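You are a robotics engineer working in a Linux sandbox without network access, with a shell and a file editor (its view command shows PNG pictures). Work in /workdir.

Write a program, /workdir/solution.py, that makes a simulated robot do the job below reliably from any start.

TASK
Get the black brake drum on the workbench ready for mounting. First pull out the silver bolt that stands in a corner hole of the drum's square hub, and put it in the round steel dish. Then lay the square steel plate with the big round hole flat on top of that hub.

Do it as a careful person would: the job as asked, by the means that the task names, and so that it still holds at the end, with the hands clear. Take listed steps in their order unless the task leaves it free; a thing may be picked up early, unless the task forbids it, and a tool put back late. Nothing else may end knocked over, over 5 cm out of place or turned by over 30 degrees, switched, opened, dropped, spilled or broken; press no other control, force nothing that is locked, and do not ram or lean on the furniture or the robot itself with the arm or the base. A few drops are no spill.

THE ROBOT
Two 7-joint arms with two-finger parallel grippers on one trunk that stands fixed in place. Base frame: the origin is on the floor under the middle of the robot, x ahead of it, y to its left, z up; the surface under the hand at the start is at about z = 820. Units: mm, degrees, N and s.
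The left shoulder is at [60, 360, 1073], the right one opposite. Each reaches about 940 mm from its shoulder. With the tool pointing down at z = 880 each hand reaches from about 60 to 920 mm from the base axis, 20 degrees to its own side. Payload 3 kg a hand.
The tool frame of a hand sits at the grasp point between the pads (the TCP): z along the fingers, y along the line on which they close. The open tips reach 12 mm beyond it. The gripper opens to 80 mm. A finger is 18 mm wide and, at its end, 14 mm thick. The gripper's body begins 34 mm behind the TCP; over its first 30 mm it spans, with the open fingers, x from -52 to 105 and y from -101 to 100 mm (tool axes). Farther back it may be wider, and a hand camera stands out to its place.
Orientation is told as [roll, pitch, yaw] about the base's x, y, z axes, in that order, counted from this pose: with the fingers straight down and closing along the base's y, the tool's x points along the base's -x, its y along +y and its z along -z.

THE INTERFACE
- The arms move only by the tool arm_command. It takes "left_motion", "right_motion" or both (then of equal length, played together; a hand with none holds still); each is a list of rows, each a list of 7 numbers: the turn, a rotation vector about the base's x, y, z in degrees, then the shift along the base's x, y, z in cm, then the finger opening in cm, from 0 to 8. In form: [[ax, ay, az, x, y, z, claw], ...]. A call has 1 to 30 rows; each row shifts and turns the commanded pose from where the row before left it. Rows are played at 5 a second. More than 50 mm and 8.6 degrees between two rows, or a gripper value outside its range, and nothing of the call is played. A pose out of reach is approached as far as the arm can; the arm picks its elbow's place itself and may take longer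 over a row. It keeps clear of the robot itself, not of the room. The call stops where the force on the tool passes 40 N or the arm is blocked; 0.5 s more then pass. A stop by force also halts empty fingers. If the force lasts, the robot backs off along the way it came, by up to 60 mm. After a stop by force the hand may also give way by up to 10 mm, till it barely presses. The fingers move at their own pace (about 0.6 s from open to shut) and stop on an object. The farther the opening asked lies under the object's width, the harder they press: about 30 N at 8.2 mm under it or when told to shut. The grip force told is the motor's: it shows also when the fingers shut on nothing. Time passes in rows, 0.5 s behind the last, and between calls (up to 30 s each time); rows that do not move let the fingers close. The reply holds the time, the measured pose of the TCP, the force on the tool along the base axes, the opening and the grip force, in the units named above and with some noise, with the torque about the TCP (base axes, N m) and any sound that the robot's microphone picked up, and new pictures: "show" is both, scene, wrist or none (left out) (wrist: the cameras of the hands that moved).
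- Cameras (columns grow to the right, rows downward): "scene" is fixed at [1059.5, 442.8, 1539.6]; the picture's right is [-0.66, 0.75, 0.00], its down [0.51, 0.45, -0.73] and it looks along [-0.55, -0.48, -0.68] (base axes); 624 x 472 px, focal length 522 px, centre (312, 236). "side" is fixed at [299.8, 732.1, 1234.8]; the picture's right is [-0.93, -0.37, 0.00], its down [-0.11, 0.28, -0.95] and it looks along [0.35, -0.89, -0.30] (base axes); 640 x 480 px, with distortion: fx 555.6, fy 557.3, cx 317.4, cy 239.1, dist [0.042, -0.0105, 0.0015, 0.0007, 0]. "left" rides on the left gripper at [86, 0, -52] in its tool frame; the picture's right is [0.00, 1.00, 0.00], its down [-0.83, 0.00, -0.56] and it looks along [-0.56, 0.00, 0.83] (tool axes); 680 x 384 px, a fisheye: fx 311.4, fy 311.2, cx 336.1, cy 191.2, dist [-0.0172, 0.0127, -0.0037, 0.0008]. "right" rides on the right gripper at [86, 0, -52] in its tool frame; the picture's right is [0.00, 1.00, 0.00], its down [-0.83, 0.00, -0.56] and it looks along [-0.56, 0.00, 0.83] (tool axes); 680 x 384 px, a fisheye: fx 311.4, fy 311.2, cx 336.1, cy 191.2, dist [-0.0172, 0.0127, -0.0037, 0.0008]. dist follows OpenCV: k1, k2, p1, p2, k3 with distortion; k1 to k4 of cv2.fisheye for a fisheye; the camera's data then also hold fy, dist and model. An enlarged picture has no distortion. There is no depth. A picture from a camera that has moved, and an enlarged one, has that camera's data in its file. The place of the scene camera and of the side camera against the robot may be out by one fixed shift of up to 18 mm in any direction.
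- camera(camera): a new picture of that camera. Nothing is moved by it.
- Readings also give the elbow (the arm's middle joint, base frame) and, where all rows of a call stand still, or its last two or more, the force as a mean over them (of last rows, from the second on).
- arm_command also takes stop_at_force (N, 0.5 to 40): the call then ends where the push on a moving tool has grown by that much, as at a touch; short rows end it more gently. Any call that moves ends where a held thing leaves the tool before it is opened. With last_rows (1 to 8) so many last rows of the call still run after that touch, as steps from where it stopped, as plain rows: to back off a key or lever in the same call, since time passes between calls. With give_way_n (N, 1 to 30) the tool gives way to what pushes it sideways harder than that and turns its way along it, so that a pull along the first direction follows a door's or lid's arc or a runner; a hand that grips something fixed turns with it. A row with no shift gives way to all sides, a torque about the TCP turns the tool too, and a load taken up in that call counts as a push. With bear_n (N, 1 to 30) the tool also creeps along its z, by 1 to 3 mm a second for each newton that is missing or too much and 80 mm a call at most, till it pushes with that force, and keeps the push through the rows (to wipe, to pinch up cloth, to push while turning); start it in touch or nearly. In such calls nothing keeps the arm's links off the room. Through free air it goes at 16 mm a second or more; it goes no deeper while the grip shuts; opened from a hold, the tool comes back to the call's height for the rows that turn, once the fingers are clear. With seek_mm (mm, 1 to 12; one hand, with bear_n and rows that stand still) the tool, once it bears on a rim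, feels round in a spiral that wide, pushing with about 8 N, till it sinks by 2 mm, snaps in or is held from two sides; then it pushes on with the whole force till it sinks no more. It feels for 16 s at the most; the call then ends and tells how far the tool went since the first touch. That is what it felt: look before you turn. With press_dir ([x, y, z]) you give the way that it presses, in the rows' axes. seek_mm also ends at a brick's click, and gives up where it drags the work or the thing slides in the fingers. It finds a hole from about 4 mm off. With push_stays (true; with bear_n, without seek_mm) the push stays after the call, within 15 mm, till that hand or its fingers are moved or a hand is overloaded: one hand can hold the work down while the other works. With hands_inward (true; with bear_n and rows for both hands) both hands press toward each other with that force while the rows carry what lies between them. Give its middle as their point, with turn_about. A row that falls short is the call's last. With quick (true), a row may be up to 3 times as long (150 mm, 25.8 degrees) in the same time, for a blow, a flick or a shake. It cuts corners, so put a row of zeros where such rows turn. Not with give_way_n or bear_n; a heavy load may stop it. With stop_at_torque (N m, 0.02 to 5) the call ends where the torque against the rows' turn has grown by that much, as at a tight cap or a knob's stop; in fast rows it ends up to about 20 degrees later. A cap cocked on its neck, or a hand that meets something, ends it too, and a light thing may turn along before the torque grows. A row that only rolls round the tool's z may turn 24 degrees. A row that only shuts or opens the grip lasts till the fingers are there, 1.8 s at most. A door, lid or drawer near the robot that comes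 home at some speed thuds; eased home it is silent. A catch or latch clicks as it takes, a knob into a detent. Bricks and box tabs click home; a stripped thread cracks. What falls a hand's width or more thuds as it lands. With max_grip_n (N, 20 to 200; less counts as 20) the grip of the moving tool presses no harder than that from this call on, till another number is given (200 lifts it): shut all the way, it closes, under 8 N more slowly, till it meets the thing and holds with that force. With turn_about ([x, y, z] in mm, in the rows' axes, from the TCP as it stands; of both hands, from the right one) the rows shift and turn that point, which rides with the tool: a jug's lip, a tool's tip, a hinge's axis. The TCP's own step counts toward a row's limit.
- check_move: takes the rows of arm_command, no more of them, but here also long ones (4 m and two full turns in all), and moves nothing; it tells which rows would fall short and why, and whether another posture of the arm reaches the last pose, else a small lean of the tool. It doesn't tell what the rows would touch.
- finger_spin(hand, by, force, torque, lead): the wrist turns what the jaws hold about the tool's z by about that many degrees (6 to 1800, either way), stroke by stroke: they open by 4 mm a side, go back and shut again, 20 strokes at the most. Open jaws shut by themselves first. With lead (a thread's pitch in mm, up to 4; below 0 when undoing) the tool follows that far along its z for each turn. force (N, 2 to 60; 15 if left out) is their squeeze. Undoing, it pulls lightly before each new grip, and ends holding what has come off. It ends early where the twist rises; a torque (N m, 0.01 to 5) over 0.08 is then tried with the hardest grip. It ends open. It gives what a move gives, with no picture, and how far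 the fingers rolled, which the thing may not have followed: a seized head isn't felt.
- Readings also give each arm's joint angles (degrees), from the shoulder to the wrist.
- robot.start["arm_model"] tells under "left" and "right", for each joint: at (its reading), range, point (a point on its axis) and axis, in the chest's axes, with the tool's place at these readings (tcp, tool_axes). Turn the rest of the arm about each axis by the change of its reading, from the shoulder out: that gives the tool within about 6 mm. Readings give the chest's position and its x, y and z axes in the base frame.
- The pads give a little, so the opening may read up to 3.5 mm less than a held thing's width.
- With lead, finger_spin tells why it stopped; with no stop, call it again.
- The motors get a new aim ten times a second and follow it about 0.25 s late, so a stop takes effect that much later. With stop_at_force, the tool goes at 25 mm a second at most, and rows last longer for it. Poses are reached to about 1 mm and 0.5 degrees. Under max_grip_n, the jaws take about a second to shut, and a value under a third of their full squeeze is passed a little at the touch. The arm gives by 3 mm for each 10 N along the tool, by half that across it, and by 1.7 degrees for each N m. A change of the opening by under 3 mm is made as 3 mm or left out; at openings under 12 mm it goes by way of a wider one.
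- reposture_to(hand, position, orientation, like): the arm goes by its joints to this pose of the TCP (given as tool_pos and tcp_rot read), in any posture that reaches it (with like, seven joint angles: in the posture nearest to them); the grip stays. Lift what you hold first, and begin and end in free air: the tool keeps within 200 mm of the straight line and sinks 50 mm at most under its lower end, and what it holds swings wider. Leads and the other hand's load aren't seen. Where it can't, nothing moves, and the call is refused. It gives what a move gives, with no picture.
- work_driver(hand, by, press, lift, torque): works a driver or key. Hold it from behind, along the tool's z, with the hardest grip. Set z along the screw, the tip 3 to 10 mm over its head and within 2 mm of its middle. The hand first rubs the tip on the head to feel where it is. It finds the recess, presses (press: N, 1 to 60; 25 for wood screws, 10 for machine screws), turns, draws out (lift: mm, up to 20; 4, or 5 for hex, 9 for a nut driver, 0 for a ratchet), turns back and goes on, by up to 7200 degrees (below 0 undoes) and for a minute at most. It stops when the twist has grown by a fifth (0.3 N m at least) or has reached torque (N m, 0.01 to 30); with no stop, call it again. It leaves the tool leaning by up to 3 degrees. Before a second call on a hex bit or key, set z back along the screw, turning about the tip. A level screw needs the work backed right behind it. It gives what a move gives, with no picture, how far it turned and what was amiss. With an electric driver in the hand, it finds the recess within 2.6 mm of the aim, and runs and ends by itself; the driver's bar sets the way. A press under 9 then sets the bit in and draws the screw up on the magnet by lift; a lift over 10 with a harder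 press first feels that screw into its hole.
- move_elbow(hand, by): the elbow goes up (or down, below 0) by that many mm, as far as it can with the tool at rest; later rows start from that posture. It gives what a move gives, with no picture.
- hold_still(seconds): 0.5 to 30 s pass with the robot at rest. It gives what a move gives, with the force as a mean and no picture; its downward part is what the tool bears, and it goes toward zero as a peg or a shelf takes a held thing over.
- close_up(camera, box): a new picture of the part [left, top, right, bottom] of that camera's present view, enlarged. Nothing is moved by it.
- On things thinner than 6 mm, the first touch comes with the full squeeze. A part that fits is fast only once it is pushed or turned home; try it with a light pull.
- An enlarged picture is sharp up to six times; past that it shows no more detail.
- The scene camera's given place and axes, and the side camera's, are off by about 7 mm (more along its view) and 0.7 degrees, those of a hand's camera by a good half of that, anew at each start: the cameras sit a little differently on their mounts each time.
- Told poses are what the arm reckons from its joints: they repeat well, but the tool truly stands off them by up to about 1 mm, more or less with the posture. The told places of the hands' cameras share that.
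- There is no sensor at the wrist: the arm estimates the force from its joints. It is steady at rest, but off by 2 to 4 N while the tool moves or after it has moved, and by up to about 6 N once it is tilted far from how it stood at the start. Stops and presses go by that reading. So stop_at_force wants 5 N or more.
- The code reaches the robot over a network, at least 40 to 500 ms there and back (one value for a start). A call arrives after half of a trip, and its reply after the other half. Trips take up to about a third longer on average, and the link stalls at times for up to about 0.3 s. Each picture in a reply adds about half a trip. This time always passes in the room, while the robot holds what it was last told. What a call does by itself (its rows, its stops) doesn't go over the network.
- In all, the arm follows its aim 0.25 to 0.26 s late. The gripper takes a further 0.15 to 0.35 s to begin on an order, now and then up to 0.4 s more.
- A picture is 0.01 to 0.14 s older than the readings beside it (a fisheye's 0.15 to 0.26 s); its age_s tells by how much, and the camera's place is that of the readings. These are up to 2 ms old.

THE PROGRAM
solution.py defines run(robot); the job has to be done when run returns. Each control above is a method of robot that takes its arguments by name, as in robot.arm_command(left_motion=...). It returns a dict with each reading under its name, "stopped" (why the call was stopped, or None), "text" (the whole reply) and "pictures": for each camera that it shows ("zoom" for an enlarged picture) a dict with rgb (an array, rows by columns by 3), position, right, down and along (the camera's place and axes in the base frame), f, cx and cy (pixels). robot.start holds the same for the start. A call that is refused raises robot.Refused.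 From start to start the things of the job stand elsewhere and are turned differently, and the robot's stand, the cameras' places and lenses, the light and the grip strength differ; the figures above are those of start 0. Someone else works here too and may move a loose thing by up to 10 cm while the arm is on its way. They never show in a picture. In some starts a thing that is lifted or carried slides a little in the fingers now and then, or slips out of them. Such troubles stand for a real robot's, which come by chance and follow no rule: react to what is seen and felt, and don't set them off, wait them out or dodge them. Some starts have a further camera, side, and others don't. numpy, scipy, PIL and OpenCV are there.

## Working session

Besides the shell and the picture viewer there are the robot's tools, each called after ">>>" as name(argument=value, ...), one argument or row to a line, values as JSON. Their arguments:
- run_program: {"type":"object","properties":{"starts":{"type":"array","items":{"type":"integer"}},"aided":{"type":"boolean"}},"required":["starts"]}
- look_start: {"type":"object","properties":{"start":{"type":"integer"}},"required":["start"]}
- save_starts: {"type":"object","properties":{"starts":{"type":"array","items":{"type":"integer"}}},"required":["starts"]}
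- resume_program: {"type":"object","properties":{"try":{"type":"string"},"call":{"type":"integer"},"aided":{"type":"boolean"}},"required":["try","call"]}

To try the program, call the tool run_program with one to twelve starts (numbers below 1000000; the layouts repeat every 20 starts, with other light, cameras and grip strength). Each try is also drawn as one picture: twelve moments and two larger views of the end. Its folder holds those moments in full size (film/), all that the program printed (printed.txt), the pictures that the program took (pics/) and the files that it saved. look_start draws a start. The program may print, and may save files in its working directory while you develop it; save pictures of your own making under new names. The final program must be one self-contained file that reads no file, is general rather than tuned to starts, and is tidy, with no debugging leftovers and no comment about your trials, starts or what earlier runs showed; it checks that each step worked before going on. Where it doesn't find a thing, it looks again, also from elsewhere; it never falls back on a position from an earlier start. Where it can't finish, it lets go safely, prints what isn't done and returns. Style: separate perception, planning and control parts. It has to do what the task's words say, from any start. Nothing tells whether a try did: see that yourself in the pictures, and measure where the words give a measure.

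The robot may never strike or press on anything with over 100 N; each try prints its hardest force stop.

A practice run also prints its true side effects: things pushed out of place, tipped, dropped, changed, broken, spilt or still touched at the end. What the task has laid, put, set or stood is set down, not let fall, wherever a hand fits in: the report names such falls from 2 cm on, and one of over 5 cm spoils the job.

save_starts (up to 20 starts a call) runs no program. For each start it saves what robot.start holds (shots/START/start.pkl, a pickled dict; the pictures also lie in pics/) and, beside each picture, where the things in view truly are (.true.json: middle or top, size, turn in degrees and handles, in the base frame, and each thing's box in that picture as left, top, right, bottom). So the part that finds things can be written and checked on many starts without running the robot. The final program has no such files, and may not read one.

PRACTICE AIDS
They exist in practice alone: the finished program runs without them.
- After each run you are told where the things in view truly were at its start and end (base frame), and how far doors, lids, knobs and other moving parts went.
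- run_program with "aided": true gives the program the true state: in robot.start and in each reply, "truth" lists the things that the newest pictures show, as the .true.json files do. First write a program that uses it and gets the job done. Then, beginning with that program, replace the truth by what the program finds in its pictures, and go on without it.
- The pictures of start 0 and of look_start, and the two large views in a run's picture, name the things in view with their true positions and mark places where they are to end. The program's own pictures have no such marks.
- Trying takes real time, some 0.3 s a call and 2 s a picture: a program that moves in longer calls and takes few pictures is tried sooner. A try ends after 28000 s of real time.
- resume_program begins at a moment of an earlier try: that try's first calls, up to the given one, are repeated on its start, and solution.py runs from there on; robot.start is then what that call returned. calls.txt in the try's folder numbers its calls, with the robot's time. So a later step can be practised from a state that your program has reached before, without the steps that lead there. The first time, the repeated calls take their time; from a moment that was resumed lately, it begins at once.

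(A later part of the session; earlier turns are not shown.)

>>> run_program(
  starts=[100,101,102,103,106,107,108,109,115,116,118,119],
)

```text
start 100: the program ran to its end; ended at 203 s after 116 calls; force stops 0; side effects: none; picture: runs/042_start100/film.png
truly, at the start (base frame, mm): silver flange bolt middle [743.0, 17.0, 939.0], turned -135.0 degrees; steel parts dish middle [587.0, -180.0, 841.0], turned -91.0 degrees; steel setting plate middle [706.0, 215.0, 825.0], turned -34.0 degrees; right brake drum middle [792.0, 14.0, 888.0], turned -135.0 degrees; nut middle [560.0, -197.0, 838.0], turned -56.0 degrees; nut middle [599.0, -181.0, 838.0], turned -26.0 degrees; nut middle [570.0, -153.0, 838.0], turned -86.0 degrees; washer middle [610.0, -212.0, 835.0], turned -96.0 degrees; washer middle [618.0, -155.0, 835.0], turned -96.0 degrees
truly, at the end (base frame, mm): silver flange bolt middle [566.0, -179.0, 842.0], turned 52.0 degrees; steel parts dish middle [587.0, -180.0, 841.0], turned -91.0 degrees; steel setting plate middle [793.0, 15.0, 947.0], turned 40.0 degrees; right brake drum middle [792.0, 14.0, 888.0], turned -135.0 degrees

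start 101: the program ran to its end; ended at 230 s after 124 calls; force stops 1, the hardest at 40 N; side effects: none; picture: runs/042_start101/film.png
truly, at the start (base frame, mm): silver flange bolt middle [750.0, -296.0, 939.0], turned 159.0 degrees; steel parts dish middle [438.0, -69.0, 841.0], turned 86.0 degrees; steel setting plate middle [697.0, 173.0, 825.0], turned -58.0 degrees; right brake drum middle [767.0, -342.0, 888.0], turned 159.0 degrees; nut middle [466.0, -53.0, 838.0], turned 121.0 degrees
truly, at the end (base frame, mm): silver flange bolt middle [453.0, -30.0, 842.0], turned -33.0 degrees; steel parts dish middle [438.0, -69.0, 841.0], turned 86.0 degrees; steel setting plate middle [766.0, -340.0, 947.0], turned -16.0 degrees; right brake drum middle [767.0, -341.0, 888.0], turned 159.0 degrees

start 102: the program ran to its end; ended at 233 s after 146 calls; force stops 1, the hardest at 40 N; side effects: none; picture: runs/042_start102/film.png
truly, at the start (base frame, mm): silver flange bolt middle [708.0, -89.0, 939.0], turned -135.0 degrees; steel parts dish middle [504.0, -182.0, 841.0], turned -162.0 degrees; steel setting plate middle [663.0, 197.0, 825.0], turned 66.0 degrees; right brake drum middle [757.0, -92.0, 888.0], turned -135.0 degrees; crumpled paper ball middle [706.0, -497.0, 846.0], turned -135.0 degrees; washer middle [538.0, -203.0, 835.0], turned -167.0 degrees; nut middle [507.0, -193.0, 838.0], turned -97.0 degrees; washer middle [481.0, -214.0, 835.0], turned -167.0 degrees; nut middle [524.0, -157.0, 838.0], turned -157.0 degrees
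truly, at the end (base frame, mm): silver flange bolt middle [485.0, -138.0, 842.0], turned -89.0 degrees; steel parts dish middle [504.0, -182.0, 841.0], turned -162.0 degrees; steel setting plate middle [757.0, -92.0, 947.0], turned 45.0 degrees; right brake drum middle [757.0, -92.0, 888.0], turned -135.0 degrees
Trouble: the hub is not bare.
Trouble: the plate is not seen in its place.

start 103: the program ran to its end; ended at 445 s after 315 calls; force stops 0; side effects: silver flange bolt was let fall 4 cm into its place; picture: runs/042_start103/film.png
truly, at the start (base frame, mm): silver flange bolt middle [725.0, 99.0, 939.0], turned 41.0 degrees; steel parts dish middle [610.0, -292.0, 841.0], turned 102.0 degrees; steel setting plate middle [892.0, 365.0, 825.0], turned -91.0 degrees; right brake drum middle [676.0, 105.0, 888.0], turned 41.0 degrees; nut middle [633.0, -269.0, 838.0], turned 137.0 degrees; nut middle [598.0, -293.0, 838.0], turned 167.0 degrees; nut middle [633.0, -314.0, 838.0], turned 107.0 degrees; washer middle [581.0, -265.0, 835.0], turned 97.0 degrees; washer middle [586.0, -323.0, 835.0], turned 97.0 degrees; crumpled paper ball middle [742.0, -461.0, 846.0], turned -135.0 degrees
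truly, at the end (base frame, mm): silver flange bolt middle [598.0, -243.0, 842.0], turned -77.0 degrees; steel parts dish middle [610.0, -292.0, 841.0], turned 101.0 degrees; steel setting plate middle [892.0, 365.0, 825.0], turned -91.0 degrees; right brake drum middle [676.0, 105.0, 888.0], turned 41.0 degrees
Trouble: the bolt has slipped out.
Trouble: neither hand can get at the dropped bolt.
Trouble: the fingers missed the bolt.
Trouble: neither hand can get at the dropped bolt.
Trouble: the right arm has no way to where it is needed.
Trouble: the right arm has no way to where it is needed.
Trouble: the right arm has no way to where it is needed.
Trouble: the right arm has no way to where it is needed.
Not done: the bolt is not in the dish.
Not done: the plate does not lie flat on the hub.

start 106: the program ran to its end; ended at 242 s after 146 calls; force stops 1, the hardest at 40 N; side effects: none; picture: runs/042_start106/film.png
truly, at the start (base frame, mm): silver flange bolt middle [669.0, 321.0, 939.0], turned 1.0 degrees; steel parts dish middle [552.0, 111.0, 841.0], turned -149.0 degrees; steel setting plate middle [367.0, 502.0, 825.0], turned 23.0 degrees; right brake drum middle [636.0, 357.0, 888.0], turned 1.0 degrees; nut middle [523.0, 124.0, 838.0], turned -114.0 degrees; washer middle [537.0, 74.0, 835.0], turned -154.0 degrees; nut middle [557.0, 100.0, 838.0], turned -84.0 degrees; nut middle [566.0, 140.0, 838.0], turned -144.0 degrees; washer middle [590.0, 98.0, 835.0], turned -154.0 degrees; sponge middle [560.0, 630.0, 836.0]
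truly, at the end (base frame, mm): silver flange bolt middle [574.0, 125.0, 842.0], turned 129.0 degrees; steel parts dish middle [552.0, 111.0, 841.0], turned -149.0 degrees; steel setting plate middle [636.0, 357.0, 947.0], turned 1.0 degrees; right brake drum middle [636.0, 357.0, 888.0], turned 1.0 degrees
Trouble: the fingers did not get into the plate's hole.

start 107: the program ran to its end; ended at 198 s after 118 calls; force stops 0; side effects: none; picture: runs/042_start107/film.png
truly, at the start (base frame, mm): silver flange bolt middle [773.0, -121.0, 939.0], turned 134.0 degrees; steel parts dish middle [406.0, -182.0, 841.0], turned 83.0 degrees; steel setting plate middle [632.0, 107.0, 825.0], turned 38.0 degrees; right brake drum middle [770.0, -170.0, 888.0], turned 135.0 degrees; nut middle [420.0, -211.0, 838.0], turned 88.0 degrees; nut middle [435.0, -168.0, 838.0], turned 118.0 degrees; crumpled paper ball middle [671.0, -532.0, 846.0], turned -135.0 degrees; nut middle [394.0, -180.0, 838.0], turned 148.0 degrees; washer middle [373.0, -204.0, 835.0], turned 78.0 degrees
truly, at the end (base frame, mm): silver flange bolt middle [436.0, -151.0, 842.0], turned -85.0 degrees; steel parts dish middle [406.0, -182.0, 841.0], turned 83.0 degrees; steel setting plate middle [770.0, -171.0, 947.0], turned -44.0 degrees; right brake drum middle [770.0, -170.0, 888.0], turned 135.0 degrees

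start 108: the program ran to its end; ended at 306 s after 177 calls; force stops 0; side effects: none; picture: runs/042_start108/film.png
truly, at the start (base frame, mm): silver flange bolt middle [794.0, -101.0, 939.0], turned -46.0 degrees; steel parts dish middle [482.0, -92.0, 841.0], turned 175.0 degrees; steel setting plate middle [928.0, 474.0, 825.0], turned -143.0 degrees; right brake drum middle [798.0, -52.0, 888.0], turned -45.0 degrees; washer middle [505.0, -124.0, 835.0], turned 170.0 degrees; nut middle [480.0, -104.0, 838.0], turned -120.0 degrees; nut middle [510.0, -76.0, 838.0], turned -180.0 degrees; washer middle [448.0, -112.0, 835.0], turned 170.0 degrees; nut middle [467.0, -64.0, 838.0], turned -150.0 degrees; crumpled paper ball middle [706.0, -426.0, 846.0], turned -135.0 degrees
truly, at the end (base frame, mm): silver flange bolt middle [484.0, -73.0, 842.0], turned 21.0 degrees; steel parts dish middle [482.0, -92.0, 841.0], turned 175.0 degrees; steel setting plate middle [798.0, -53.0, 947.0], turned 136.0 degrees; right brake drum middle [798.0, -52.0, 888.0], turned -46.0 degrees

start 109: the program ran to its end; ended at 187 s after 115 calls; force stops 1, the hardest at 40 N; side effects: none; picture: runs/042_start109/film.png
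truly, at the start (base frame, mm): silver flange bolt middle [662.0, -101.0, 939.0], turned -152.0 degrees; steel parts dish middle [357.0, -103.0, 841.0], turned -92.0 degrees; steel setting plate middle [336.0, 136.0, 825.0], turned 94.0 degrees; right brake drum middle [708.0, -118.0, 888.0], turned -152.0 degrees; sponge middle [560.0, 180.0, 836.0]; yellow flange bolt middle [612.0, 315.0, 840.0], turned 21.0 degrees; yellow flange bolt middle [600.0, 350.0, 840.0], turned -16.0 degrees; yellow flange bolt middle [612.0, 385.0, 840.0], turned -53.0 degrees; yellow flange bolt middle [600.0, 420.0, 840.0], turned -90.0 degrees; washer middle [379.0, -136.0, 835.0], turned -97.0 degrees; nut middle [369.0, -104.0, 838.0], turned -27.0 degrees
truly, at the end (base frame, mm): silver flange bolt middle [363.0, -79.0, 842.0], turned -28.0 degrees; steel parts dish middle [357.0, -103.0, 841.0], turned -92.0 degrees; steel setting plate middle [707.0, -118.0, 947.0], turned 20.0 degrees; right brake drum middle [708.0, -118.0, 888.0], turned -152.0 degrees

start 115: the program ran to its end; ended at 396 s after 189 calls; force stops 1, the hardest at 40 N; side effects: none; picture: runs/042_start115/film.png
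truly, at the start (base frame, mm): silver flange bolt middle [741.0, -143.0, 939.0], turned -131.0 degrees; steel parts dish middle [401.0, -35.0, 841.0], turned 2.0 degrees; steel setting plate middle [918.0, 337.0, 825.0], turned -152.0 degrees; right brake drum middle [791.0, -143.0, 888.0], turned -131.0 degrees; nut middle [420.0, -61.0, 838.0], turned 37.0 degrees; washer middle [432.0, -10.0, 835.0], turned -3.0 degrees; nut middle [402.0, -23.0, 838.0], turned 67.0 degrees; nut middle [375.0, -53.0, 838.0], turned 7.0 degrees; washer middle [374.0, -5.0, 835.0], turned -3.0 degrees
truly, at the end (base frame, mm): silver flange bolt middle [422.0, -34.0, 842.0], turned -114.0 degrees; steel parts dish middle [401.0, -35.0, 841.0], turned 2.0 degrees; steel setting plate middle [789.0, -143.0, 947.0], turned -125.0 degrees; right brake drum middle [791.0, -143.0, 888.0], turned -131.0 degrees
Trouble: the plate is not seen in its place.

start 116: the program ran to its end; ended at 237 s after 120 calls; force stops 0; side effects: none; picture: runs/042_start116/film.png
truly, at the start (base frame, mm): silver flange bolt middle [651.0, -97.0, 939.0], turned -124.0 degrees; steel parts dish middle [591.0, -362.0, 841.0], turned -111.0 degrees; steel setting plate middle [818.0, 323.0, 825.0], turned -132.0 degrees; right brake drum middle [699.0, -91.0, 888.0], turned -124.0 degrees; nut middle [584.0, -331.0, 838.0], turned -106.0 degrees; nut middle [560.0, -369.0, 838.0], turned -76.0 degrees; nut middle [602.0, -367.0, 838.0], turned -46.0 degrees; washer middle [629.0, -349.0, 835.0], turned -116.0 degrees; washer middle [601.0, -400.0, 835.0], turned -116.0 degrees
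truly, at the end (base frame, mm): silver flange bolt middle [624.0, -392.0, 842.0], turned -23.0 degrees; steel parts dish middle [591.0, -362.0, 841.0], turned -111.0 degrees; steel setting plate middle [700.0, -91.0, 947.0], turned 55.0 degrees; right brake drum middle [699.0, -91.0, 888.0], turned -124.0 degrees

start 118: the program ran to its end; ended at 648 s after 364 calls; force stops 0; side effects: none; picture: runs/042_start118/film.png
truly, at the start (base frame, mm): silver flange bolt middle [810.0, -192.0, 939.0], turned 163.0 degrees; steel parts dish middle [489.0, 60.0, 841.0], turned 28.0 degrees; steel setting plate middle [835.0, 247.0, 825.0], turned 113.0 degrees; right brake drum middle [830.0, -236.0, 888.0], turned 163.0 degrees; washer middle [506.0, 96.0, 835.0], turned 23.0 degrees; nut middle [484.0, 71.0, 838.0], turned 93.0 degrees; nut middle [517.0, 45.0, 838.0], turned 63.0 degrees; washer middle [452.0, 75.0, 835.0], turned 24.0 degrees; nut middle [474.0, 32.0, 838.0], turned 33.0 degrees
truly, at the end (base frame, mm): silver flange bolt middle [511.0, 78.0, 842.0], turned -127.0 degrees; steel parts dish middle [489.0, 60.0, 841.0], turned 29.0 degrees; steel setting plate middle [830.0, -237.0, 947.0], turned 163.0 degrees; right brake drum middle [830.0, -236.0, 888.0], turned 163.0 degrees
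Trouble: the right arm was stopped (stopped in row 4 (right hand): the held thing left the tool; the commanded pose is now the measured one).
Trouble: the right arm was stopped (stopped in row 17 (right hand): the held thing left the tool; the commanded pose is now the measured one).
Trouble: the right arm was stopped (stopped in row 7 (right hand): the held thing left the tool; the commanded pose is now the measured one).
Trouble: the right arm was stopped (stopped in row 6 (right hand): the held thing left the tool; the commanded pose is now the measured one).

start 119: the program ran to its end; ended at 281 s after 141 calls; force stops 0; side effects: none; picture: runs/042_start119/film.png
truly, at the start (base frame, mm): silver flange bolt middle [672.0, -53.0, 939.0], turned -135.0 degrees; steel parts dish middle [429.0, -114.0, 841.0], turned 108.0 degrees; steel setting plate middle [929.0, 341.0, 825.0], turned -153.0 degrees; right brake drum middle [721.0, -56.0, 888.0], turned -135.0 degrees; crumpled paper ball middle [671.0, -461.0, 846.0], turned -135.0 degrees; nut middle [454.0, -134.0, 838.0], turned 113.0 degrees; washer middle [408.0, -147.0, 835.0], turned 103.0 degrees; nut middle [449.0, -89.0, 838.0], turned 143.0 degrees; nut middle [418.0, -116.0, 838.0], turned 173.0 degrees; washer middle [397.0, -90.0, 835.0], turned 103.0 degrees
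truly, at the end (base frame, mm): silver flange bolt middle [450.0, -110.0, 842.0], turned -80.0 degrees; steel parts dish middle [429.0, -114.0, 841.0], turned 108.0 degrees; steel setting plate middle [721.0, -56.0, 947.0], turned -136.0 degrees; right brake drum middle [721.0, -56.0, 888.0], turned -135.0 degrees
```

View /workdir/runs/042_start103/film.png

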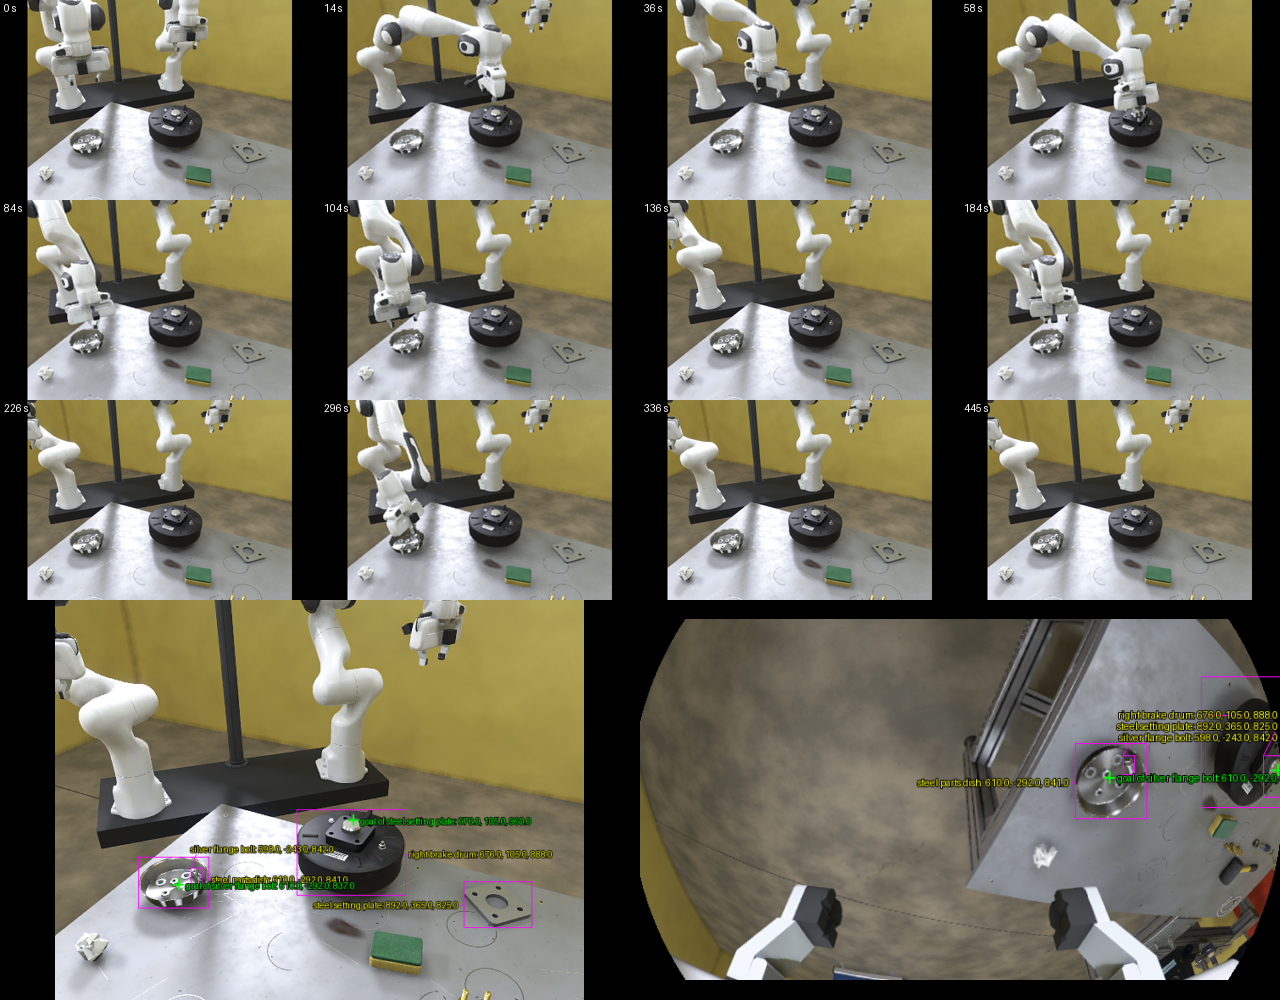

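```bash
cd /workdir && sed -n 520,1180p solution.py
```

```text
def bench_chart(view, plate):
    """The bare bench: the smooth region of one tint round the plate, with the plate's own place.

    Painted lines are passed over. The region does not spread through narrow gaps, such as faint bits of an edge.
    """
    grid = level_grid((100, -950, plate.pos[2]), (1200, 950), 4.0)
    colours = view.sample(grid, np.log(view.picture["rgb"].astype(np.float32) + 14))
    seen = np.isfinite(colours).all(axis=2)
    colours = ndimage.median_filter(np.nan_to_num(colours), (5, 5, 1))
    tone = colours.mean(axis=2, keepdims=True)
    tint = colours - tone
    slopes = ndimage.gaussian_gradient_magnitude(np.dstack([tone, 4 * tint]), 0.8, axes=(0, 1))
    round_plate = seen & (abs(span(grid, plate.pos) - PLATE_RADIUS - 35) < 25)
    smooth = seen & (slopes.max(axis=2) < 0.07) & (abs(tint - np.median(tint[round_plate], axis=0)).max(axis=2) < 0.07)
    cores = ndimage.label(ndimage.distance_transform_edt(smooth) > 5)[0]
    votes = np.bincount(cores[round_plate], minlength=2)
    bare = ndimage.binary_dilation(cores == 1 + np.argmax(votes[1:]), iterations=8, mask=smooth)
    return Chart(grid, ~bare & (span(grid, plate.pos) > PLATE_RADIUS + 12))


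def sight_held_plate(view, expected):
    """The place of the plate, which is about where expected and may lean, or None."""
    place, _ = locate(view, PLATE.outline, expected.pos, 9, yaws=expected.yaw + np.arange(-14, 15, 2.0), lean=4.0)
    return place if place.score > 0.5 else None


def has_stayed(view, outline, place):
    """Whether a part is still at its place, though the view may show only a piece of its outline."""
    here, anywhere = (search(view, outline, place.pos - corner, place.pos + corner, 2.0, (place.yaw,))[0]
                      for corner in ((7, 7, 0), (110, 110, 0)))
    return here.score > 0.8 * anywhere.score


def by_label(views, drum):
    """The drum's place, turned so that its white label lies toward its -y. That tells where its fittings stand."""
    spots = drum.to_base([[(x, y, DRUM_FACE) for x in range(-20, 21, 4)] for y in (-80, 80)])
    near, far = np.nan_to_num([view.sample(spots) for view in views]).mean(axis=2).max(axis=0)
    return drum if near > far else drum.turned(180)


@dataclass(frozen=True)
class Changes:
    """How much the look of each point of a grid has changed between earlier and later views."""
    grid: np.ndarray
    amounts: np.ndarray

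    @classmethod
    def between(cls, pairs, grid):
        amounts = 0
        for before, after in pairs:
            old, new = before.sample(grid), after.sample(grid)
            seen = ndimage.binary_erosion(np.isfinite(old + new), iterations=3)
            old, new = np.nan_to_num(old), np.nan_to_num(new)
            new -= ndimage.gaussian_filter((new - old) * seen, 15)
            change = np.maximum(new - ndimage.maximum_filter(old, 2), ndimage.minimum_filter(old, 2) - new)
            amounts += np.clip(change - 0.04, 0, 0.2) * seen
        return cls(grid, ndimage.gaussian_filter(amounts, 3))

    def at(self, points):
        """From 0 where nothing has changed to 1 where something clearly has."""
        return np.minimum(look_up(self.grid, self.amounts, points) / 0.4, 1)

    def spots(self, count=5):
        """The middles of bolt-sized changes, best first; those near the middle of the grid count for more."""
        blobs = ndimage.gaussian_filter(self.amounts, 2.5) - ndimage.gaussian_filter(self.amounts, 16)
        blobs /= 1 + (span(self.grid, self.grid.mean(axis=(0, 1))) / 400) ** 2
        for _ in range(count):
            spot = self.grid[np.unravel_index(np.argmax(blobs), blobs.shape)]
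            blobs[span(self.grid, spot) < 45] = -1
            yield spot


BOLT_SURE = 0.46                    # the score from which a fit of the loose bolt is believed
PATCH, TEMPLATE = 144, 64           # widths of the patch in which a loose bolt is sought, and of its likeness
SLANT_STEP, SPIN_STEP = 10.0, 7.5


@lru_cache(maxsize=None)
def bolt_templates(slant, spin):
    """How the bolt looks, that far from side-on and with its head in that direction: the edge of its silhouette,
    and its glitter against plainer surroundings."""
    steps = np.arange(TEMPLATE) - TEMPLATE // 2
    spot = (steps[:, None] + 1j * steps) * np.exp(-1j * np.radians(spin))
    x, y = spot.real[..., None], abs(spot.imag[..., None])
    along, radius = BOLT_RINGS.T
    depth = radius * np.sin(np.radians(slant)) * np.sqrt(np.maximum(1 - (y / radius) ** 2, 0))
    rings = np.minimum(radius - y, depth + 0.3 - abs(x - along * np.cos(np.radians(slant))))
    solid = np.interp(spot.real / np.cos(np.radians(min(slant, 85))), along, radius, -9, -9) - abs(spot.imag)
    inside = np.clip(np.maximum(rings.max(axis=2), solid) + 0.5, 0, 1)
    shank = np.clip(rings[..., along < 2].max(axis=2) + 0.5, 0, 1)
    around = ndimage.maximum_filter(inside, 11) - ndimage.maximum_filter(inside, 3)
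    slope = ndimage.gaussian_filter(inside, 0.7, (1, 0)) + 1j * ndimage.gaussian_filter(inside, 0.7, (0, 1))
    silhouette = slope ** 2 / (abs(slope) + 1e-6)
    detail = 0.2 * shank / shank.sum() + 0.2 * inside / inside.sum() - 0.4 * around / around.sum()
    return np.array([silhouette / np.sqrt(120 * abs(silhouette).sum()), detail], np.complex64)


def bolt_scorer(view, centre, spots):
    """A function that tells, for a direction of the bolt's axis, how well the view shows its middle at each spot."""
    sight = centre - view.pos
    axes = Rotation.align_vectors([sight], [UP])[0].as_matrix()
    patch = centre + level_grid((-PATCH / 2, -PATCH / 2, 0), (PATCH / 2, PATCH / 2), 1.0) @ axes.T
    spectra = fft.fft2([edge_field(view, patch, 0.025) ** 2, abs(edge_field(view, patch, 0.06)) ** 2])
    local = (spots - view.pos) @ axes
    corners = local[:, :2] / local[:, 2:] * np.linalg.norm(sight) + (PATCH - TEMPLATE) / 2
    cells = np.rint(corners).astype(int) % PATCH @ (PATCH, 1)

    def score(direction):
        way = direction @ axes
        slant = np.degrees(np.arcsin(min(abs(way[2]), 1)))
        templates = bolt_templates(SLANT_STEP * round(slant / SLANT_STEP), SPIN_STEP * round(bearing(way) / SPIN_STEP))
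        return fft.ifft2((spectra * np.conj(fft.fft2(templates, (PATCH, PATCH)))).sum(axis=0)).real.ravel()[cells]

    return score


def fit_bolt(views, centre, floors, changes=None):
    """The place of the loose bolt's middle, with its z toward the head, that the views bear out best near a point.

    A place is likelier where something has changed, and where the bolt would lie or stand on a surface.
    The worst view counts for less, since the bolt may be hidden in it.
    floors: a function that tells the lowest and the highest surface at points.
    """
    poses = [(yaw, lean) for lean in range(0, 181, 10)
             for yaw in np.linspace(0, 360, int(40 * np.sin(np.radians(lean))) + 1, endpoint=False)]
    for half, step in ((34.0, 2.0), (5.0, 1.0)):
        steps = np.arange(-half, half + 0.1, step)
        spots = centre + box_points(steps, steps, steps[abs(steps) < 25])
        low, high = floors(spots)
        news = 0.1 * (changes.at(spots) if changes else 1)
        scorers = [bolt_scorer(view, centre, spots) for view in views]
        best = Place(centre, score=-np.inf)
        for yaw, lean in poses:
            axes, foot = turn("yz", [lean, yaw]), spots[:, 2] - bolt_drop(lean)
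            seen = np.array([score(axes[:, 2]) for score in scorers])
            scores = (seen.sum(axis=0) - 0.6 * seen.min(axis=0)) / (len(views) - 0.6) + news
            scores -= 0.04 * np.maximum(low - foot - 2, 0) + 0.012 * np.clip(foot - high - 2, 0, 8)
            scores -= 0.07 * (10 < lean < 60 or 110 < lean < 170)
            if scores.max() > best.score:
                best = Place(spots[np.argmax(scores)], axes, float(scores.max()))
        centre = best.pos
    return best


# ======================================================================================
# Planning
# ======================================================================================

HAND_POINTS = np.vstack([
    box_points((-34, 0, 34), np.linspace(-102, 102, 11), (-34, -72, -110)),     # body
    box_points((-52,), (-22, 0, 22), (-34, -62, -90)),                          # box on its front
    box_points((64, 85, 106), (-20, 0, 20), (-34, -72)),                        # camera
])
PLATE_HULL = np.vstack([square(np.add(PLATE_HALF, 2), height, 0, 1, 14).points for height in (-1, PLATE_THICK + 1)])
CAMERA_PLACE = (86.0, 0.0, -52.0)
WRIST_BACK, WRIST_OFFSET, LINK_RADIUS = 207.0, 88.0, 65.0
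WRIST_REACH = (228.0, 706.0)        # nearest and farthest distance of the wrist from the shoulder
WINDING = {"left": (-198.0, 108.0), "right": (-108.0, 198.0)}   # yaw against the arm's own direction
HOVER, OVER_BOSS = 55.0, 22.0       # heights from which a thing is approached
THREAD_START, UNSCREW = 13.0, 60.0  # the lift at which the bolt's thread catches, and the turn allowed to free it
BOLT_OPENING, SPREAD = 34.0, 42.0


def finger_points(opening):
    xs, half = (-FINGER_HALF_WIDTH, 0, FINGER_HALF_WIDTH), opening / 2
    return np.vstack([box_points(xs, (-half - thick, -half, half, half + thick), (z,)) for z, thick in FINGER_PROFILE])


def block_gap(points, block):
    """Distance of points from an upright block with rounded corners; negative inside.

    block: x and y of its middle, half length and half width of its core, the radius round that, and its height.
    """
    beyond = abs(points[:, :2] - block[:2]) - block[2:4]
    out = np.linalg.norm(np.maximum(beyond, 0), axis=1) + np.minimum(beyond.max(axis=1), 0) - block[4]
    up = points[:, 2] - block[5]
    return np.where((out > 0) & (up > 0), np.hypot(out, up), np.maximum(out, up))


BOSS = (0, 0, 0, 0, BOSS_RADIUS, BOSS_TOP)
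HUB = (0, 0, HUB_HALF[0] - 14, HUB_HALF[1] - 14, 14, HUB_TOP)
DRUM_BODY = (0, 0, 0, 0, DRUM_RADIUS, DRUM_FACE)
FITTINGS = ((78, 0, 0, 0, 9, DRUM_FITTINGS), (-70, 42, 0, 0, 8, DRUM_FACE + 8), (0, 102, 0, 16, 8, DRUM_FITTINGS))
DRUM_IN_DETAIL = (BOSS, HUB, DRUM_BODY, *FITTINGS)
DRUM_IN_BULK = (BOSS, HUB, DRUM_BODY, (0, 0, 0, 0, DRUM_RADIUS - 8, DRUM_FITTINGS))
DISH_IN_BULK = (0, 0, 0, 0, DISH_RADIUS + 2, DISH_RIM)


@dataclass
class World:
    """What is known of the things on the bench."""
    drum: Place = None
    dish: Place = None
    plate: Place = None
    bench: Chart = None

    def gap(self, points, floor=0.0, drum_shape=DRUM_IN_BULK, hollow_dish=False):
        """The least distance of the points from the drum, the dish, and a level that high over the bench."""
        gaps = [points[:, 2] - BENCH_Z - floor]
        if self.drum is not None:
            on_drum = self.drum.to_own(points)
            gaps += [block_gap(on_drum, block) for block in drum_shape]
        if self.dish is not None:
            gaps.append(self.dish_gap(points) if hollow_dish else block_gap(points - self.dish.pos, DISH_IN_BULK))
        return float(np.min(gaps))

    def floors(self, points):
        """The lowest and the highest surface on which a small thing may rest at each point; they differ at the hub."""
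        low = BENCH_Z + np.select([span(points, self.drum.pos) < DRUM_RADIUS,
                                   span(points, self.dish.pos) < DISH_FLOOR_RADIUS], [DRUM_FACE, DISH_FLOOR])
        return low, np.where(span(points, self.drum.pos) < max(HUB_HALF) + 8, BENCH_Z + HUB_TOP, low)

    def relief(self, centre):
        """A grid round a point, at the height that the middle of a loose bolt would have at each place."""
        grid = level_grid(centre - 400, centre + 400, 1.5)
        grid[..., 2] = self.floors(grid)[1] + FLANGE_RADIUS
        return grid

    def dish_gap(self, points):
        """The dish is hollow: a floor, and a wall that slopes out to the rim."""
        radius, height = span(points, self.dish.pos), points[:, 2] - BENCH_Z
        wall = np.interp(height, (DISH_FLOOR, DISH_RIM), (DISH_FLOOR_RADIUS, DISH_RADIUS - 2))
        beside = np.maximum(wall - radius, radius - DISH_RADIUS - 2)
        over = height - DISH_RIM
        from_wall = np.where((beside > 0) & (over > 0), np.hypot(beside, over), np.maximum(beside, over))
        return np.where(radius < wall, np.minimum(from_wall, height - DISH_FLOOR), from_wall)

    def clutter_risk(self, points):
        """How deep the points reach into the space that small things on the bench may take up."""
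        if self.bench is None:
            return 0.0
        doubt = np.clip(1 - self.bench.room(points) / 20, 0, 1)
        return float(np.max(doubt * np.maximum(BENCH_Z + CLUTTER_TOP - points[:, 2], 0)))


class Reach:
    """A rough model of what one arm can do. It ranks poses; the robot's own check has the last word."""

    def __init__(self, side, start):
        self.side = side
        in_chest = np.array(start["arm_model"][side]["point"][0])
        self.shoulder = np.array(start["chest position"]) + in_chest @ np.array(start["chest axes"])
        self.rest = self.waiting_pose(np.array(start["pictures"]["scene"]["position"], float))

    def direction(self, point):
        return bearing(np.asarray(point)[:2] - self.shoulder[:2])

    def yaws(self, point, step):
        low, high = WINDING[self.side]
        return self.direction(point) + np.arange(np.ceil(low / step), np.floor(high / step) + 1) * step

    def wrist(self, pose):
        along = pose.axes[:, 2]
        top = pose.pos - WRIST_BACK * along
        out = top - self.shoulder
        out = out - (out @ along) * along
        return top - WRIST_OFFSET * out / np.linalg.norm(out)

    def strain(self, *poses):
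        """Zero for easy poses, growing near the arm's limits, and infinite past them."""
        worst = 0.0
        for pose in poses:
            distance = np.linalg.norm(self.wrist(pose) - self.shoulder)
            winding = pose.yaw - self.direction(pose.pos)
            spare = min(distance - WRIST_REACH[0], WRIST_REACH[1] - distance)
            spare_turn = min(winding - WINDING[self.side][0], WINDING[self.side][1] - winding)
            if spare < 0 or spare_turn < -1:
                return np.inf
            sideways = abs(pose.tilt * np.sin(np.radians(winding)))
            worst = max(worst, max(0, 1 - spare / 20) + max(0, 1 - spare_turn / 20) * 0.6 + sideways / 30)
        return worst

    def crowding(self, pose, world, least=6.0, drum_shape=DRUM_IN_BULK):
        """Zero where hand and forearm are well clear of everything, and infinite nearer than `least`."""
        hand = pose.to_base(HAND_POINTS)
        wrist = self.wrist(pose)
        forearm = wrist + np.linspace(0, 0.5, 6)[:, None] * (self.shoulder + 150 * UP - wrist)
        gap = min(world.gap(hand, 0, drum_shape), world.gap(forearm) - LINK_RADIUS)
        return np.inf if gap < least else 2 * max(0, 1 - gap / 22) + max(0, 4 - gap) + world.clutter_risk(hand) / 5

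    def drawn_in(self, pose):
        """The pose brought near enough to the shoulder for the tool to turn freely."""
        return pose.shifted(-heading(self.direction(pose.pos)) * max(0.0, span(pose.pos, self.shoulder) - 620))
< truncated lines 284-365 >
...[near].max())


def straddles(pose, low, high):
    """(cost, grasp) of the ways, best first, to have the fingers round a span of their line.

    Close to a wall, one finger of the wide open hand can rake a thing in.
    """
    wide = 77 - (high - low)
    for depth, (left, right) in itertools.product((8, 5, 3), ((9, 9), (3, 9), (9, 3), (3, 3), (3, wide), (wide, 3))):
        middle = pose.to_base((0, (low - left + high + right) / 2, 0)) - depth * UP
        cost = (8 - depth) / 5 + (abs(9 - left) + abs(9 - right)) / 12
        yield cost, Grasp(middle, pose.yaw, pose.tilt, high - low + left + right)


def loose_grasps(reach, world, bolt, contents):
    """(cost, grasp) of the ways to take a bolt that lies, leans or stands somewhere, best across its shank.

    contents: the chart of the dish, whose other things the fingers should keep off.
    """
    def sweep(grasp, width):
        return grasp.to_base(box_points((-7, 0, 7), np.linspace(-0.5, 0.5, 11) * width, (TIP_LENGTH,)))

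    def has_room(grasp):
        fingers = grasp.to_base(finger_points(grasp.opening))
        swept = np.vstack([sweep(grasp, grasp.opening) + 3 * UP] + [fingers + lift * UP for lift in (3, 13, 23, 33)])
        return (world.gap(grasp.to_base(HAND_POINTS), 0, DRUM_IN_DETAIL) > 1
                and world.gap(swept, 0, DRUM_IN_DETAIL, True) > 1.5)

    others = contents.without(bolt.to_base(BOLT_RINGS[:, :1] * UP), 13)
    yaws = reach.yaws(bolt.pos, 10) + wrap(bearing(bolt.axes[:, 2]) - reach.direction(bolt.pos), 10)
    for yaw, tilt, ahead in itertools.product(yaws, (0, -7, -14, -21, 12, 25, 38), range(-28, 29, 4)):
        pose = Pose(bolt.pos + heading(yaw) * (ahead + 5 * np.sin(np.radians(tilt))), yaw, tilt).raised(5)
        cost, z, (low, high) = bolt_between_pads(bolt, pose)
        pose = pose.at_height(z + pose.tip_drop)
        cost += abs(tilt) / 20 + reach.strain(pose, pose.raised(HOVER))
        if np.isfinite(cost) and world.gap(pose.to_base(HAND_POINTS), 0, DRUM_IN_DETAIL) > -20:
            options = straddles(pose, low, high)
            if span(bolt.pos, world.dish.pos) < DISH_RADIUS:
                options = sorted(((more + 15 * others.share_taken(sweep(grasp, grasp.opening + 26)), grasp)
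                                  for more, grasp in options), key=lambda option: option[0])
            for more, grasp in itertools.islice((option for option in options if has_room(option[1])), 1):
                yield cost + more + reach.crowding(grasp, world, 1.0, DRUM_IN_DETAIL), grasp


def touch_pose(pose, point):
    """The pose, turned like `pose`, that has the lowest edge of the shut finger tips at a point."""
    return pose.shifted(point - pose.to_base((-FINGER_HALF_WIDTH * np.sign(pose.tilt), 0, TIP_LENGTH)))


def bolt_layings(reach, world, bolt, opening, chart):
    """Poses that lay the held bolt into the dish, as flat as can be and on a free part of its floor.

    bolt: its place in the tool frame. opening: that of the fingers as they let go. chart: what lies in the dish.
    """
    floor = world.dish.above(DISH_FLOOR)
    spots = floor + box_points(np.arange(-44, 45, 4), np.arange(-44, 45, 4), (0,))
    spots = spots[span(spots, floor) < 45]
    along, radii = np.array([-22, -12, 0, 10, 18]), np.array([4, 5, 6, FLANGE_RADIUS, 9])
    options = []
    for yaw, tilt in itertools.product(reach.yaws(floor, 15), (30, 20, 10, 0, -10, -20)):
        hold = Pose(np.zeros(3), yaw, tilt)
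        held = bolt.carried_by(hold)
        way = heading(bearing(held.axes[:, 2]))
        free = (chart.room(spots[:, None] + along[:, None] * way) - radii).min(axis=1)
        lowest = min(held.pos[2] - bolt_drop(held.lean), -hold.tip_drop)
        tip = np.append(held.above(-BOLT_LENGTH / 2)[:2], lowest)
        for index in np.argsort(-free)[:12]:
            pose = hold.shifted(spots[index] - way * BOLT_LENGTH / 2 - tip)
            if world.dish_gap(pose.raised(3).to_base(finger_points(opening))).min() > 2:
                cost = reach.strain(pose, pose.raised(HOVER)) + reach.crowding(pose, world)
                options.append((cost + abs(80 - held.lean) / 25 + max(0, 9 - free[index]) / 2, pose))
    return ranked(options)


def bench_layings(reach, world):
    """Poses low over the bench, well clear of the drum and the dish, from which a small thing can be set down."""
    spots = [reach.shoulder * (1, 1, 0) + BENCH_Z * UP + distance * heading(swing)
             for distance, swing in itertools.product((450, 550), range(-40, 41, 20))]
    centre = (world.drum or world.dish).pos
    poses = [Pose(spot + CLUTTER_TOP * UP, reach.direction(spot)) for spot in spots]
    return ranked((span(pose.pos, centre) / 100 + reach.crowding(pose, world, 40), pose) for pose in poses)


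def spread_depth(tilt):
    """How deep the finger tips go into the plate's hole: little, so that the boss can enter it from below."""
    return min(6.0 + abs(tilt) / 7, PLATE_THICK - 1)


def plate_grasp(plate, yaw, tilt):
    """The pose that has the finger tips in the middle of the plate's hole."""
    pose = Pose(plate.above(PLATE_THICK), yaw, tilt)
    lean = np.radians(tilt)
    pose = pose.shifted(heading(yaw) * (TIP_LENGTH - 2) * np.sin(lean))
    return pose.raised(pose.tip_drop - spread_depth(tilt))


def pose_for_plate(held, pose, goal):
    """The pose, with the yaw and tilt of `pose`, that brings the middle of the held plate to `goal`."""
    return pose.shifted(goal - held.carried_by(pose).pos)


def plate_grasps(reach, world, plate, tilts):
    """(cost, pose) of every way in which one arm can take the plate."""
    for yaw, tilt in itertools.product(reach.yaws(plate.pos, 10), tilts):
        pose = plate_grasp(plate, yaw, tilt)
        cost = reach.strain(pose, pose.raised(HOVER))
        if np.isfinite(cost):
            cost += reach.crowding(pose, world) + abs(tilt) / 12
        if np.isfinite(cost):
            yield cost, pose


def hub_layings(reach, world, held, grasp):
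    """(cost, pose) of the ways to hold the plate over the boss with its corner holes over those of the hub."""
    twist = wrap(world.drum.yaw - held.carried_by(grasp).yaw, 180)
    for extra in (-360, -180, 0, 180, 360):
        pose = pose_for_plate(held, replace(grasp, yaw=grasp.yaw + twist + extra), world.drum.above(BOSS_TOP))
        yield reach.strain(pose, pose.raised(OVER_BOSS)) + abs(twist + extra) / 150, pose


@dataclass(frozen=True)
class Transfer:
    """One move of the plate: "mount" puts it on the hub; "lift", "slide" and "drag" bring it to a handier spot."""
    kind: str
    reach: Reach
    grasp: Pose
    laying: Pose


def mounts(reach, world):
    """(cost, transfer) of the ways in which one arm can bring the plate straight onto the hub."""
    if block_gap(world.drum.to_own(world.plate.to_base(PLATE_HULL)), DRUM_BODY).min() < 3:
        return
    for cost, grasp in plate_grasps(reach, world, world.plate, (0, -8, 8, -15, 15)):
        for more, laying in hub_layings(reach, world, world.plate.seen_from(grasp), grasp):
            yield cost + more, Transfer("mount", reach, grasp, laying)


def relay_spots(reaches, world):
    """(cost, point) of bare spots of the bench, by how well an arm can bring the plate from there onto the hub.

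    Of the spots out of that arm's reach, the nearer are the better.
    """
    def effort(reach, point):
        return min(reach.strain(Pose(point, reach.direction(point), tilt)) + abs(tilt) / 12 for tilt in (0, -8, -15))

    spots = world.bench.grid[::4, ::4].reshape(-1, 3)
    rooms = world.bench.room(spots)
    bare = (rooms > PLATE_RADIUS + 4) & (span(spots, world.drum.pos) > DRUM_RADIUS + 115)
    onto = [effort(reach, world.drum.above(BOSS_TOP + 40)) for reach in reaches]
    for spot, room in zip(spots[bare], rooms[bare]):
        handy = min(cost + min(2 * effort(reach, spot + 30 * UP), 5 + abs(span(spot, reach.shoulder) - 800) / 15)
                    for cost, reach in zip(onto, reaches))
        if span(spot, world.plate.pos) > 30 and np.isfinite(handy):
            yield handy + max(0, 110 - room) / 15 + span(spot, world.plate.pos) / 300, spot


def relays(reach, world, spots):
    """(cost, transfer) of the ways in which one arm can bring the plate to one of the spots; sliding is preferred."""
    plate = world.plate
    grasps = sorted(plate_grasps(reach, world, plate, (0, -10, 10, -18, 18, 24, 30, 35)), key=lambda option: option[0])
    firm = [option for option in grasps if abs(option[1].tilt) < 20]
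    least_room = min(PLATE_RADIUS + 5, world.bench.room(plate.pos[None])[0] - 4)
    found = 0
    for spot_cost, spot in spots:
        can_slide = world.bench.room(np.linspace(plate.pos, spot, 20)).min() > least_room
        for (cost, grasp), twist in itertools.product((grasps if can_slide else firm)[:6], (0, -30, 30, -60, 60)):
            laying = pose_for_plate(plate.seen_from(grasp), replace(grasp, yaw=grasp.yaw + twist), spot)
            low = [grasp.towards(laying, share) for share in ((0.33, 0.67, 1) if can_slide else (1,))]
            cost += spot_cost + reach.strain(*low, laying.raised(HOVER)) + abs(twist) / 60 + (0 if can_slide else 2)
            if np.isfinite(cost):
                cost += max(reach.crowding(pose, world) for pose in low)
                found += np.isfinite(cost)
                yield cost, Transfer("slide" if can_slide else "lift", reach, grasp, laying)
        if found > 300:
            return


def drags(reach, world):
    """(cost, transfer) of the ways to draw the plate along with the finger tips pressed on its rim: out from under
    the drum, or nearer to an arm that cannot reach its hole."""
    plate = world.plate
    if span(plate.pos, world.drum.pos) < DRUM_RADIUS + 70:
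        way, length = bearing(plate.pos - world.drum.pos), DRUM_RADIUS + 95 - span(plate.pos, world.drum.pos)
    else:
        way, length = bearing(reach.shoulder - plate.pos), span(plate.pos, reach.shoulder) - 830
    spots = [(sx * x, sy * y, PLATE_THICK) for x, y in ((38, 0), (0, 40), (44, 18), (16, 48), (42, 46))
             for sx, sy in itertools.product((1, -1), repeat=2)]
    for spot in plate.to_base(np.unique(spots, axis=0)):
        off = wrap(bearing(spot - plate.pos) - way)
        if abs(off) > 75 or length < 20:
            continue
        shift = length * heading(way + off / 2)
        room = world.bench.room((plate.pos + shift)[None])[0] if world.bench else 0
        for yaw, tilt in itertools.product(reach.yaws(plate.pos, 10), (0, -12, -20, 20, 28, 35, 42)):
            grasp = touch_pose(Pose(spot, yaw, tilt), spot)
            laying = grasp.shifted(shift)
            cost = abs(off) / 30 + abs(tilt) / 15 + max(0, PLATE_RADIUS - room) / 15
            cost += reach.strain(grasp, laying, grasp.raised(HOVER))
            if np.isfinite(cost):
                cost += reach.crowding(grasp, world, 4.0) + reach.crowding(laying, world)
                yield cost, Transfer("drag", reach, grasp, laying)


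def transfers(reaches, world):
    """The ways to move the plate next, best first."""
    options = [option for reach in reaches for option in mounts(reach, world)]
    if min((cost for cost, _ in options), default=np.inf) > 4:
        options += [(cost + 10, transfer) for reach in reaches for cost, transfer in drags(reach, world)]
        if world.bench:
            spots = sorted(relay_spots(reaches, world), key=lambda option: option[0])
            options += [(cost + 3, transfer) for reach in reaches for cost, transfer in relays(reach, world, spots)]
    return ranked(options)


def handiest(reaches, world):
    """The arms' models in the order of how well they can move the plate."""
    return [transfer.reach for transfer in transfers(reaches, world)] + sorted(
        reaches, key=lambda reach: span(reach.shoulder, world.plate.pos))[:1]


def path_poses(waypoints):
    """Poses at short steps along the waypoints."""
    for a, b in zip(waypoints, waypoints[1:]):
        steps = int(max(np.linalg.norm(b.pos - a.pos) / 25, abs(b.yaw - a.yaw) / 12)) + 2
        yield from (a.towards(b, share) for share in np.linspace(0, 1, steps))


def route(reach, world, start, goal, load=(), gap=20.0):
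    """Waypoints from start to goal: straight if that is clear, else over the top, no higher than needed.

    Far out, the arm draws in before it turns the tool. load: points of a held thing in the tool frame.
    """
    points = np.vstack([HAND_POINTS, finger_points(40), *load])

    def lifted(waypoints):
        for z in min(start.pos[2], goal.pos[2]) + np.arange(0, 400, 10):
            high = [pose.at_height(max(z, pose.pos[2])) for pose in waypoints]
            if all(world.gap(pose.to_base(points), CLUTTER_TOP) >= gap for pose in path_poses(high)):
                break
        return [*high, goal]

    inner = reach.drawn_in(start), reach.drawn_in(goal)
    for vias in ((), inner[1:], inner[:1], inner):
        waypoints = lifted([start, *vias, goal])
        if np.isfinite(reach.strain(*list(path_poses(waypoints))[1:-1])):
            return waypoints
    return lifted([start, *inner, goal])


# ======================================================================================
# Control
# ======================================================================================

FAST, CARRY, SLOW, CREEP = 45.0, 26.0, 12.0, 2.0    # longest row, in mm
ROW_TURN, ROW_LIMIT = 8.0, 28
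TOUCH_FORCE, SEAT_FORCE, PULL_FORCE, DRAG_FORCE, SLIDE_FORCE = 6.0, 8.0, 10.0, 15.0, 20.0
OVERRUN = 12.0                      # how far past an expected touch the tool feels, since the arm gives
PRELOAD = 3.0                       # how far the arm has to give to pull lightly
EMPTY, RELEASE = 0.5, 11.0          # shut fingers narrower than this hold nothing; how far they open to let go
DISH_FRAMING = {"height": 135, "angle": 18}


def row_between(a, b, opening):
    spin = Rotation.from_matrix(b.axes @ a.axes.T).as_rotvec(degrees=True)
    return [float(value) for value in (*spin, *(b.pos - a.pos) / 10, opening / 10)]


def rows_through(poses, opening):
    return [row_between(a, b, opening) for a, b in zip(poses, poses[1:])]


class Arm:
    """Moves one arm. Rows count from the commanded pose, so that pose is tracked here as `aim`."""

    def __init__(self, robot, side):
        self.robot, self.side = robot, side
        self.reach, self.eye = Reach(side, robot.start), Eye()
        self.reading = robot.start
        self.aim = self.measured(0.0)
        self.opening = float(np.clip(round(self.width), 0, 80))
        self.holds = None           # the place of a held thing in the tool frame
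        self.last_held_at = self.pos

    @property
    def pace(self):
        return CARRY if self.holds else FAST

    @property
    def axes(self):
        return turn("xyz", self.reading[self.side + "_tcp_rot"]) @ TOOL_DOWN

    @property
    def pos(self):
        return np.array(self.reading[self.side + "_tool_pos"], float)
```

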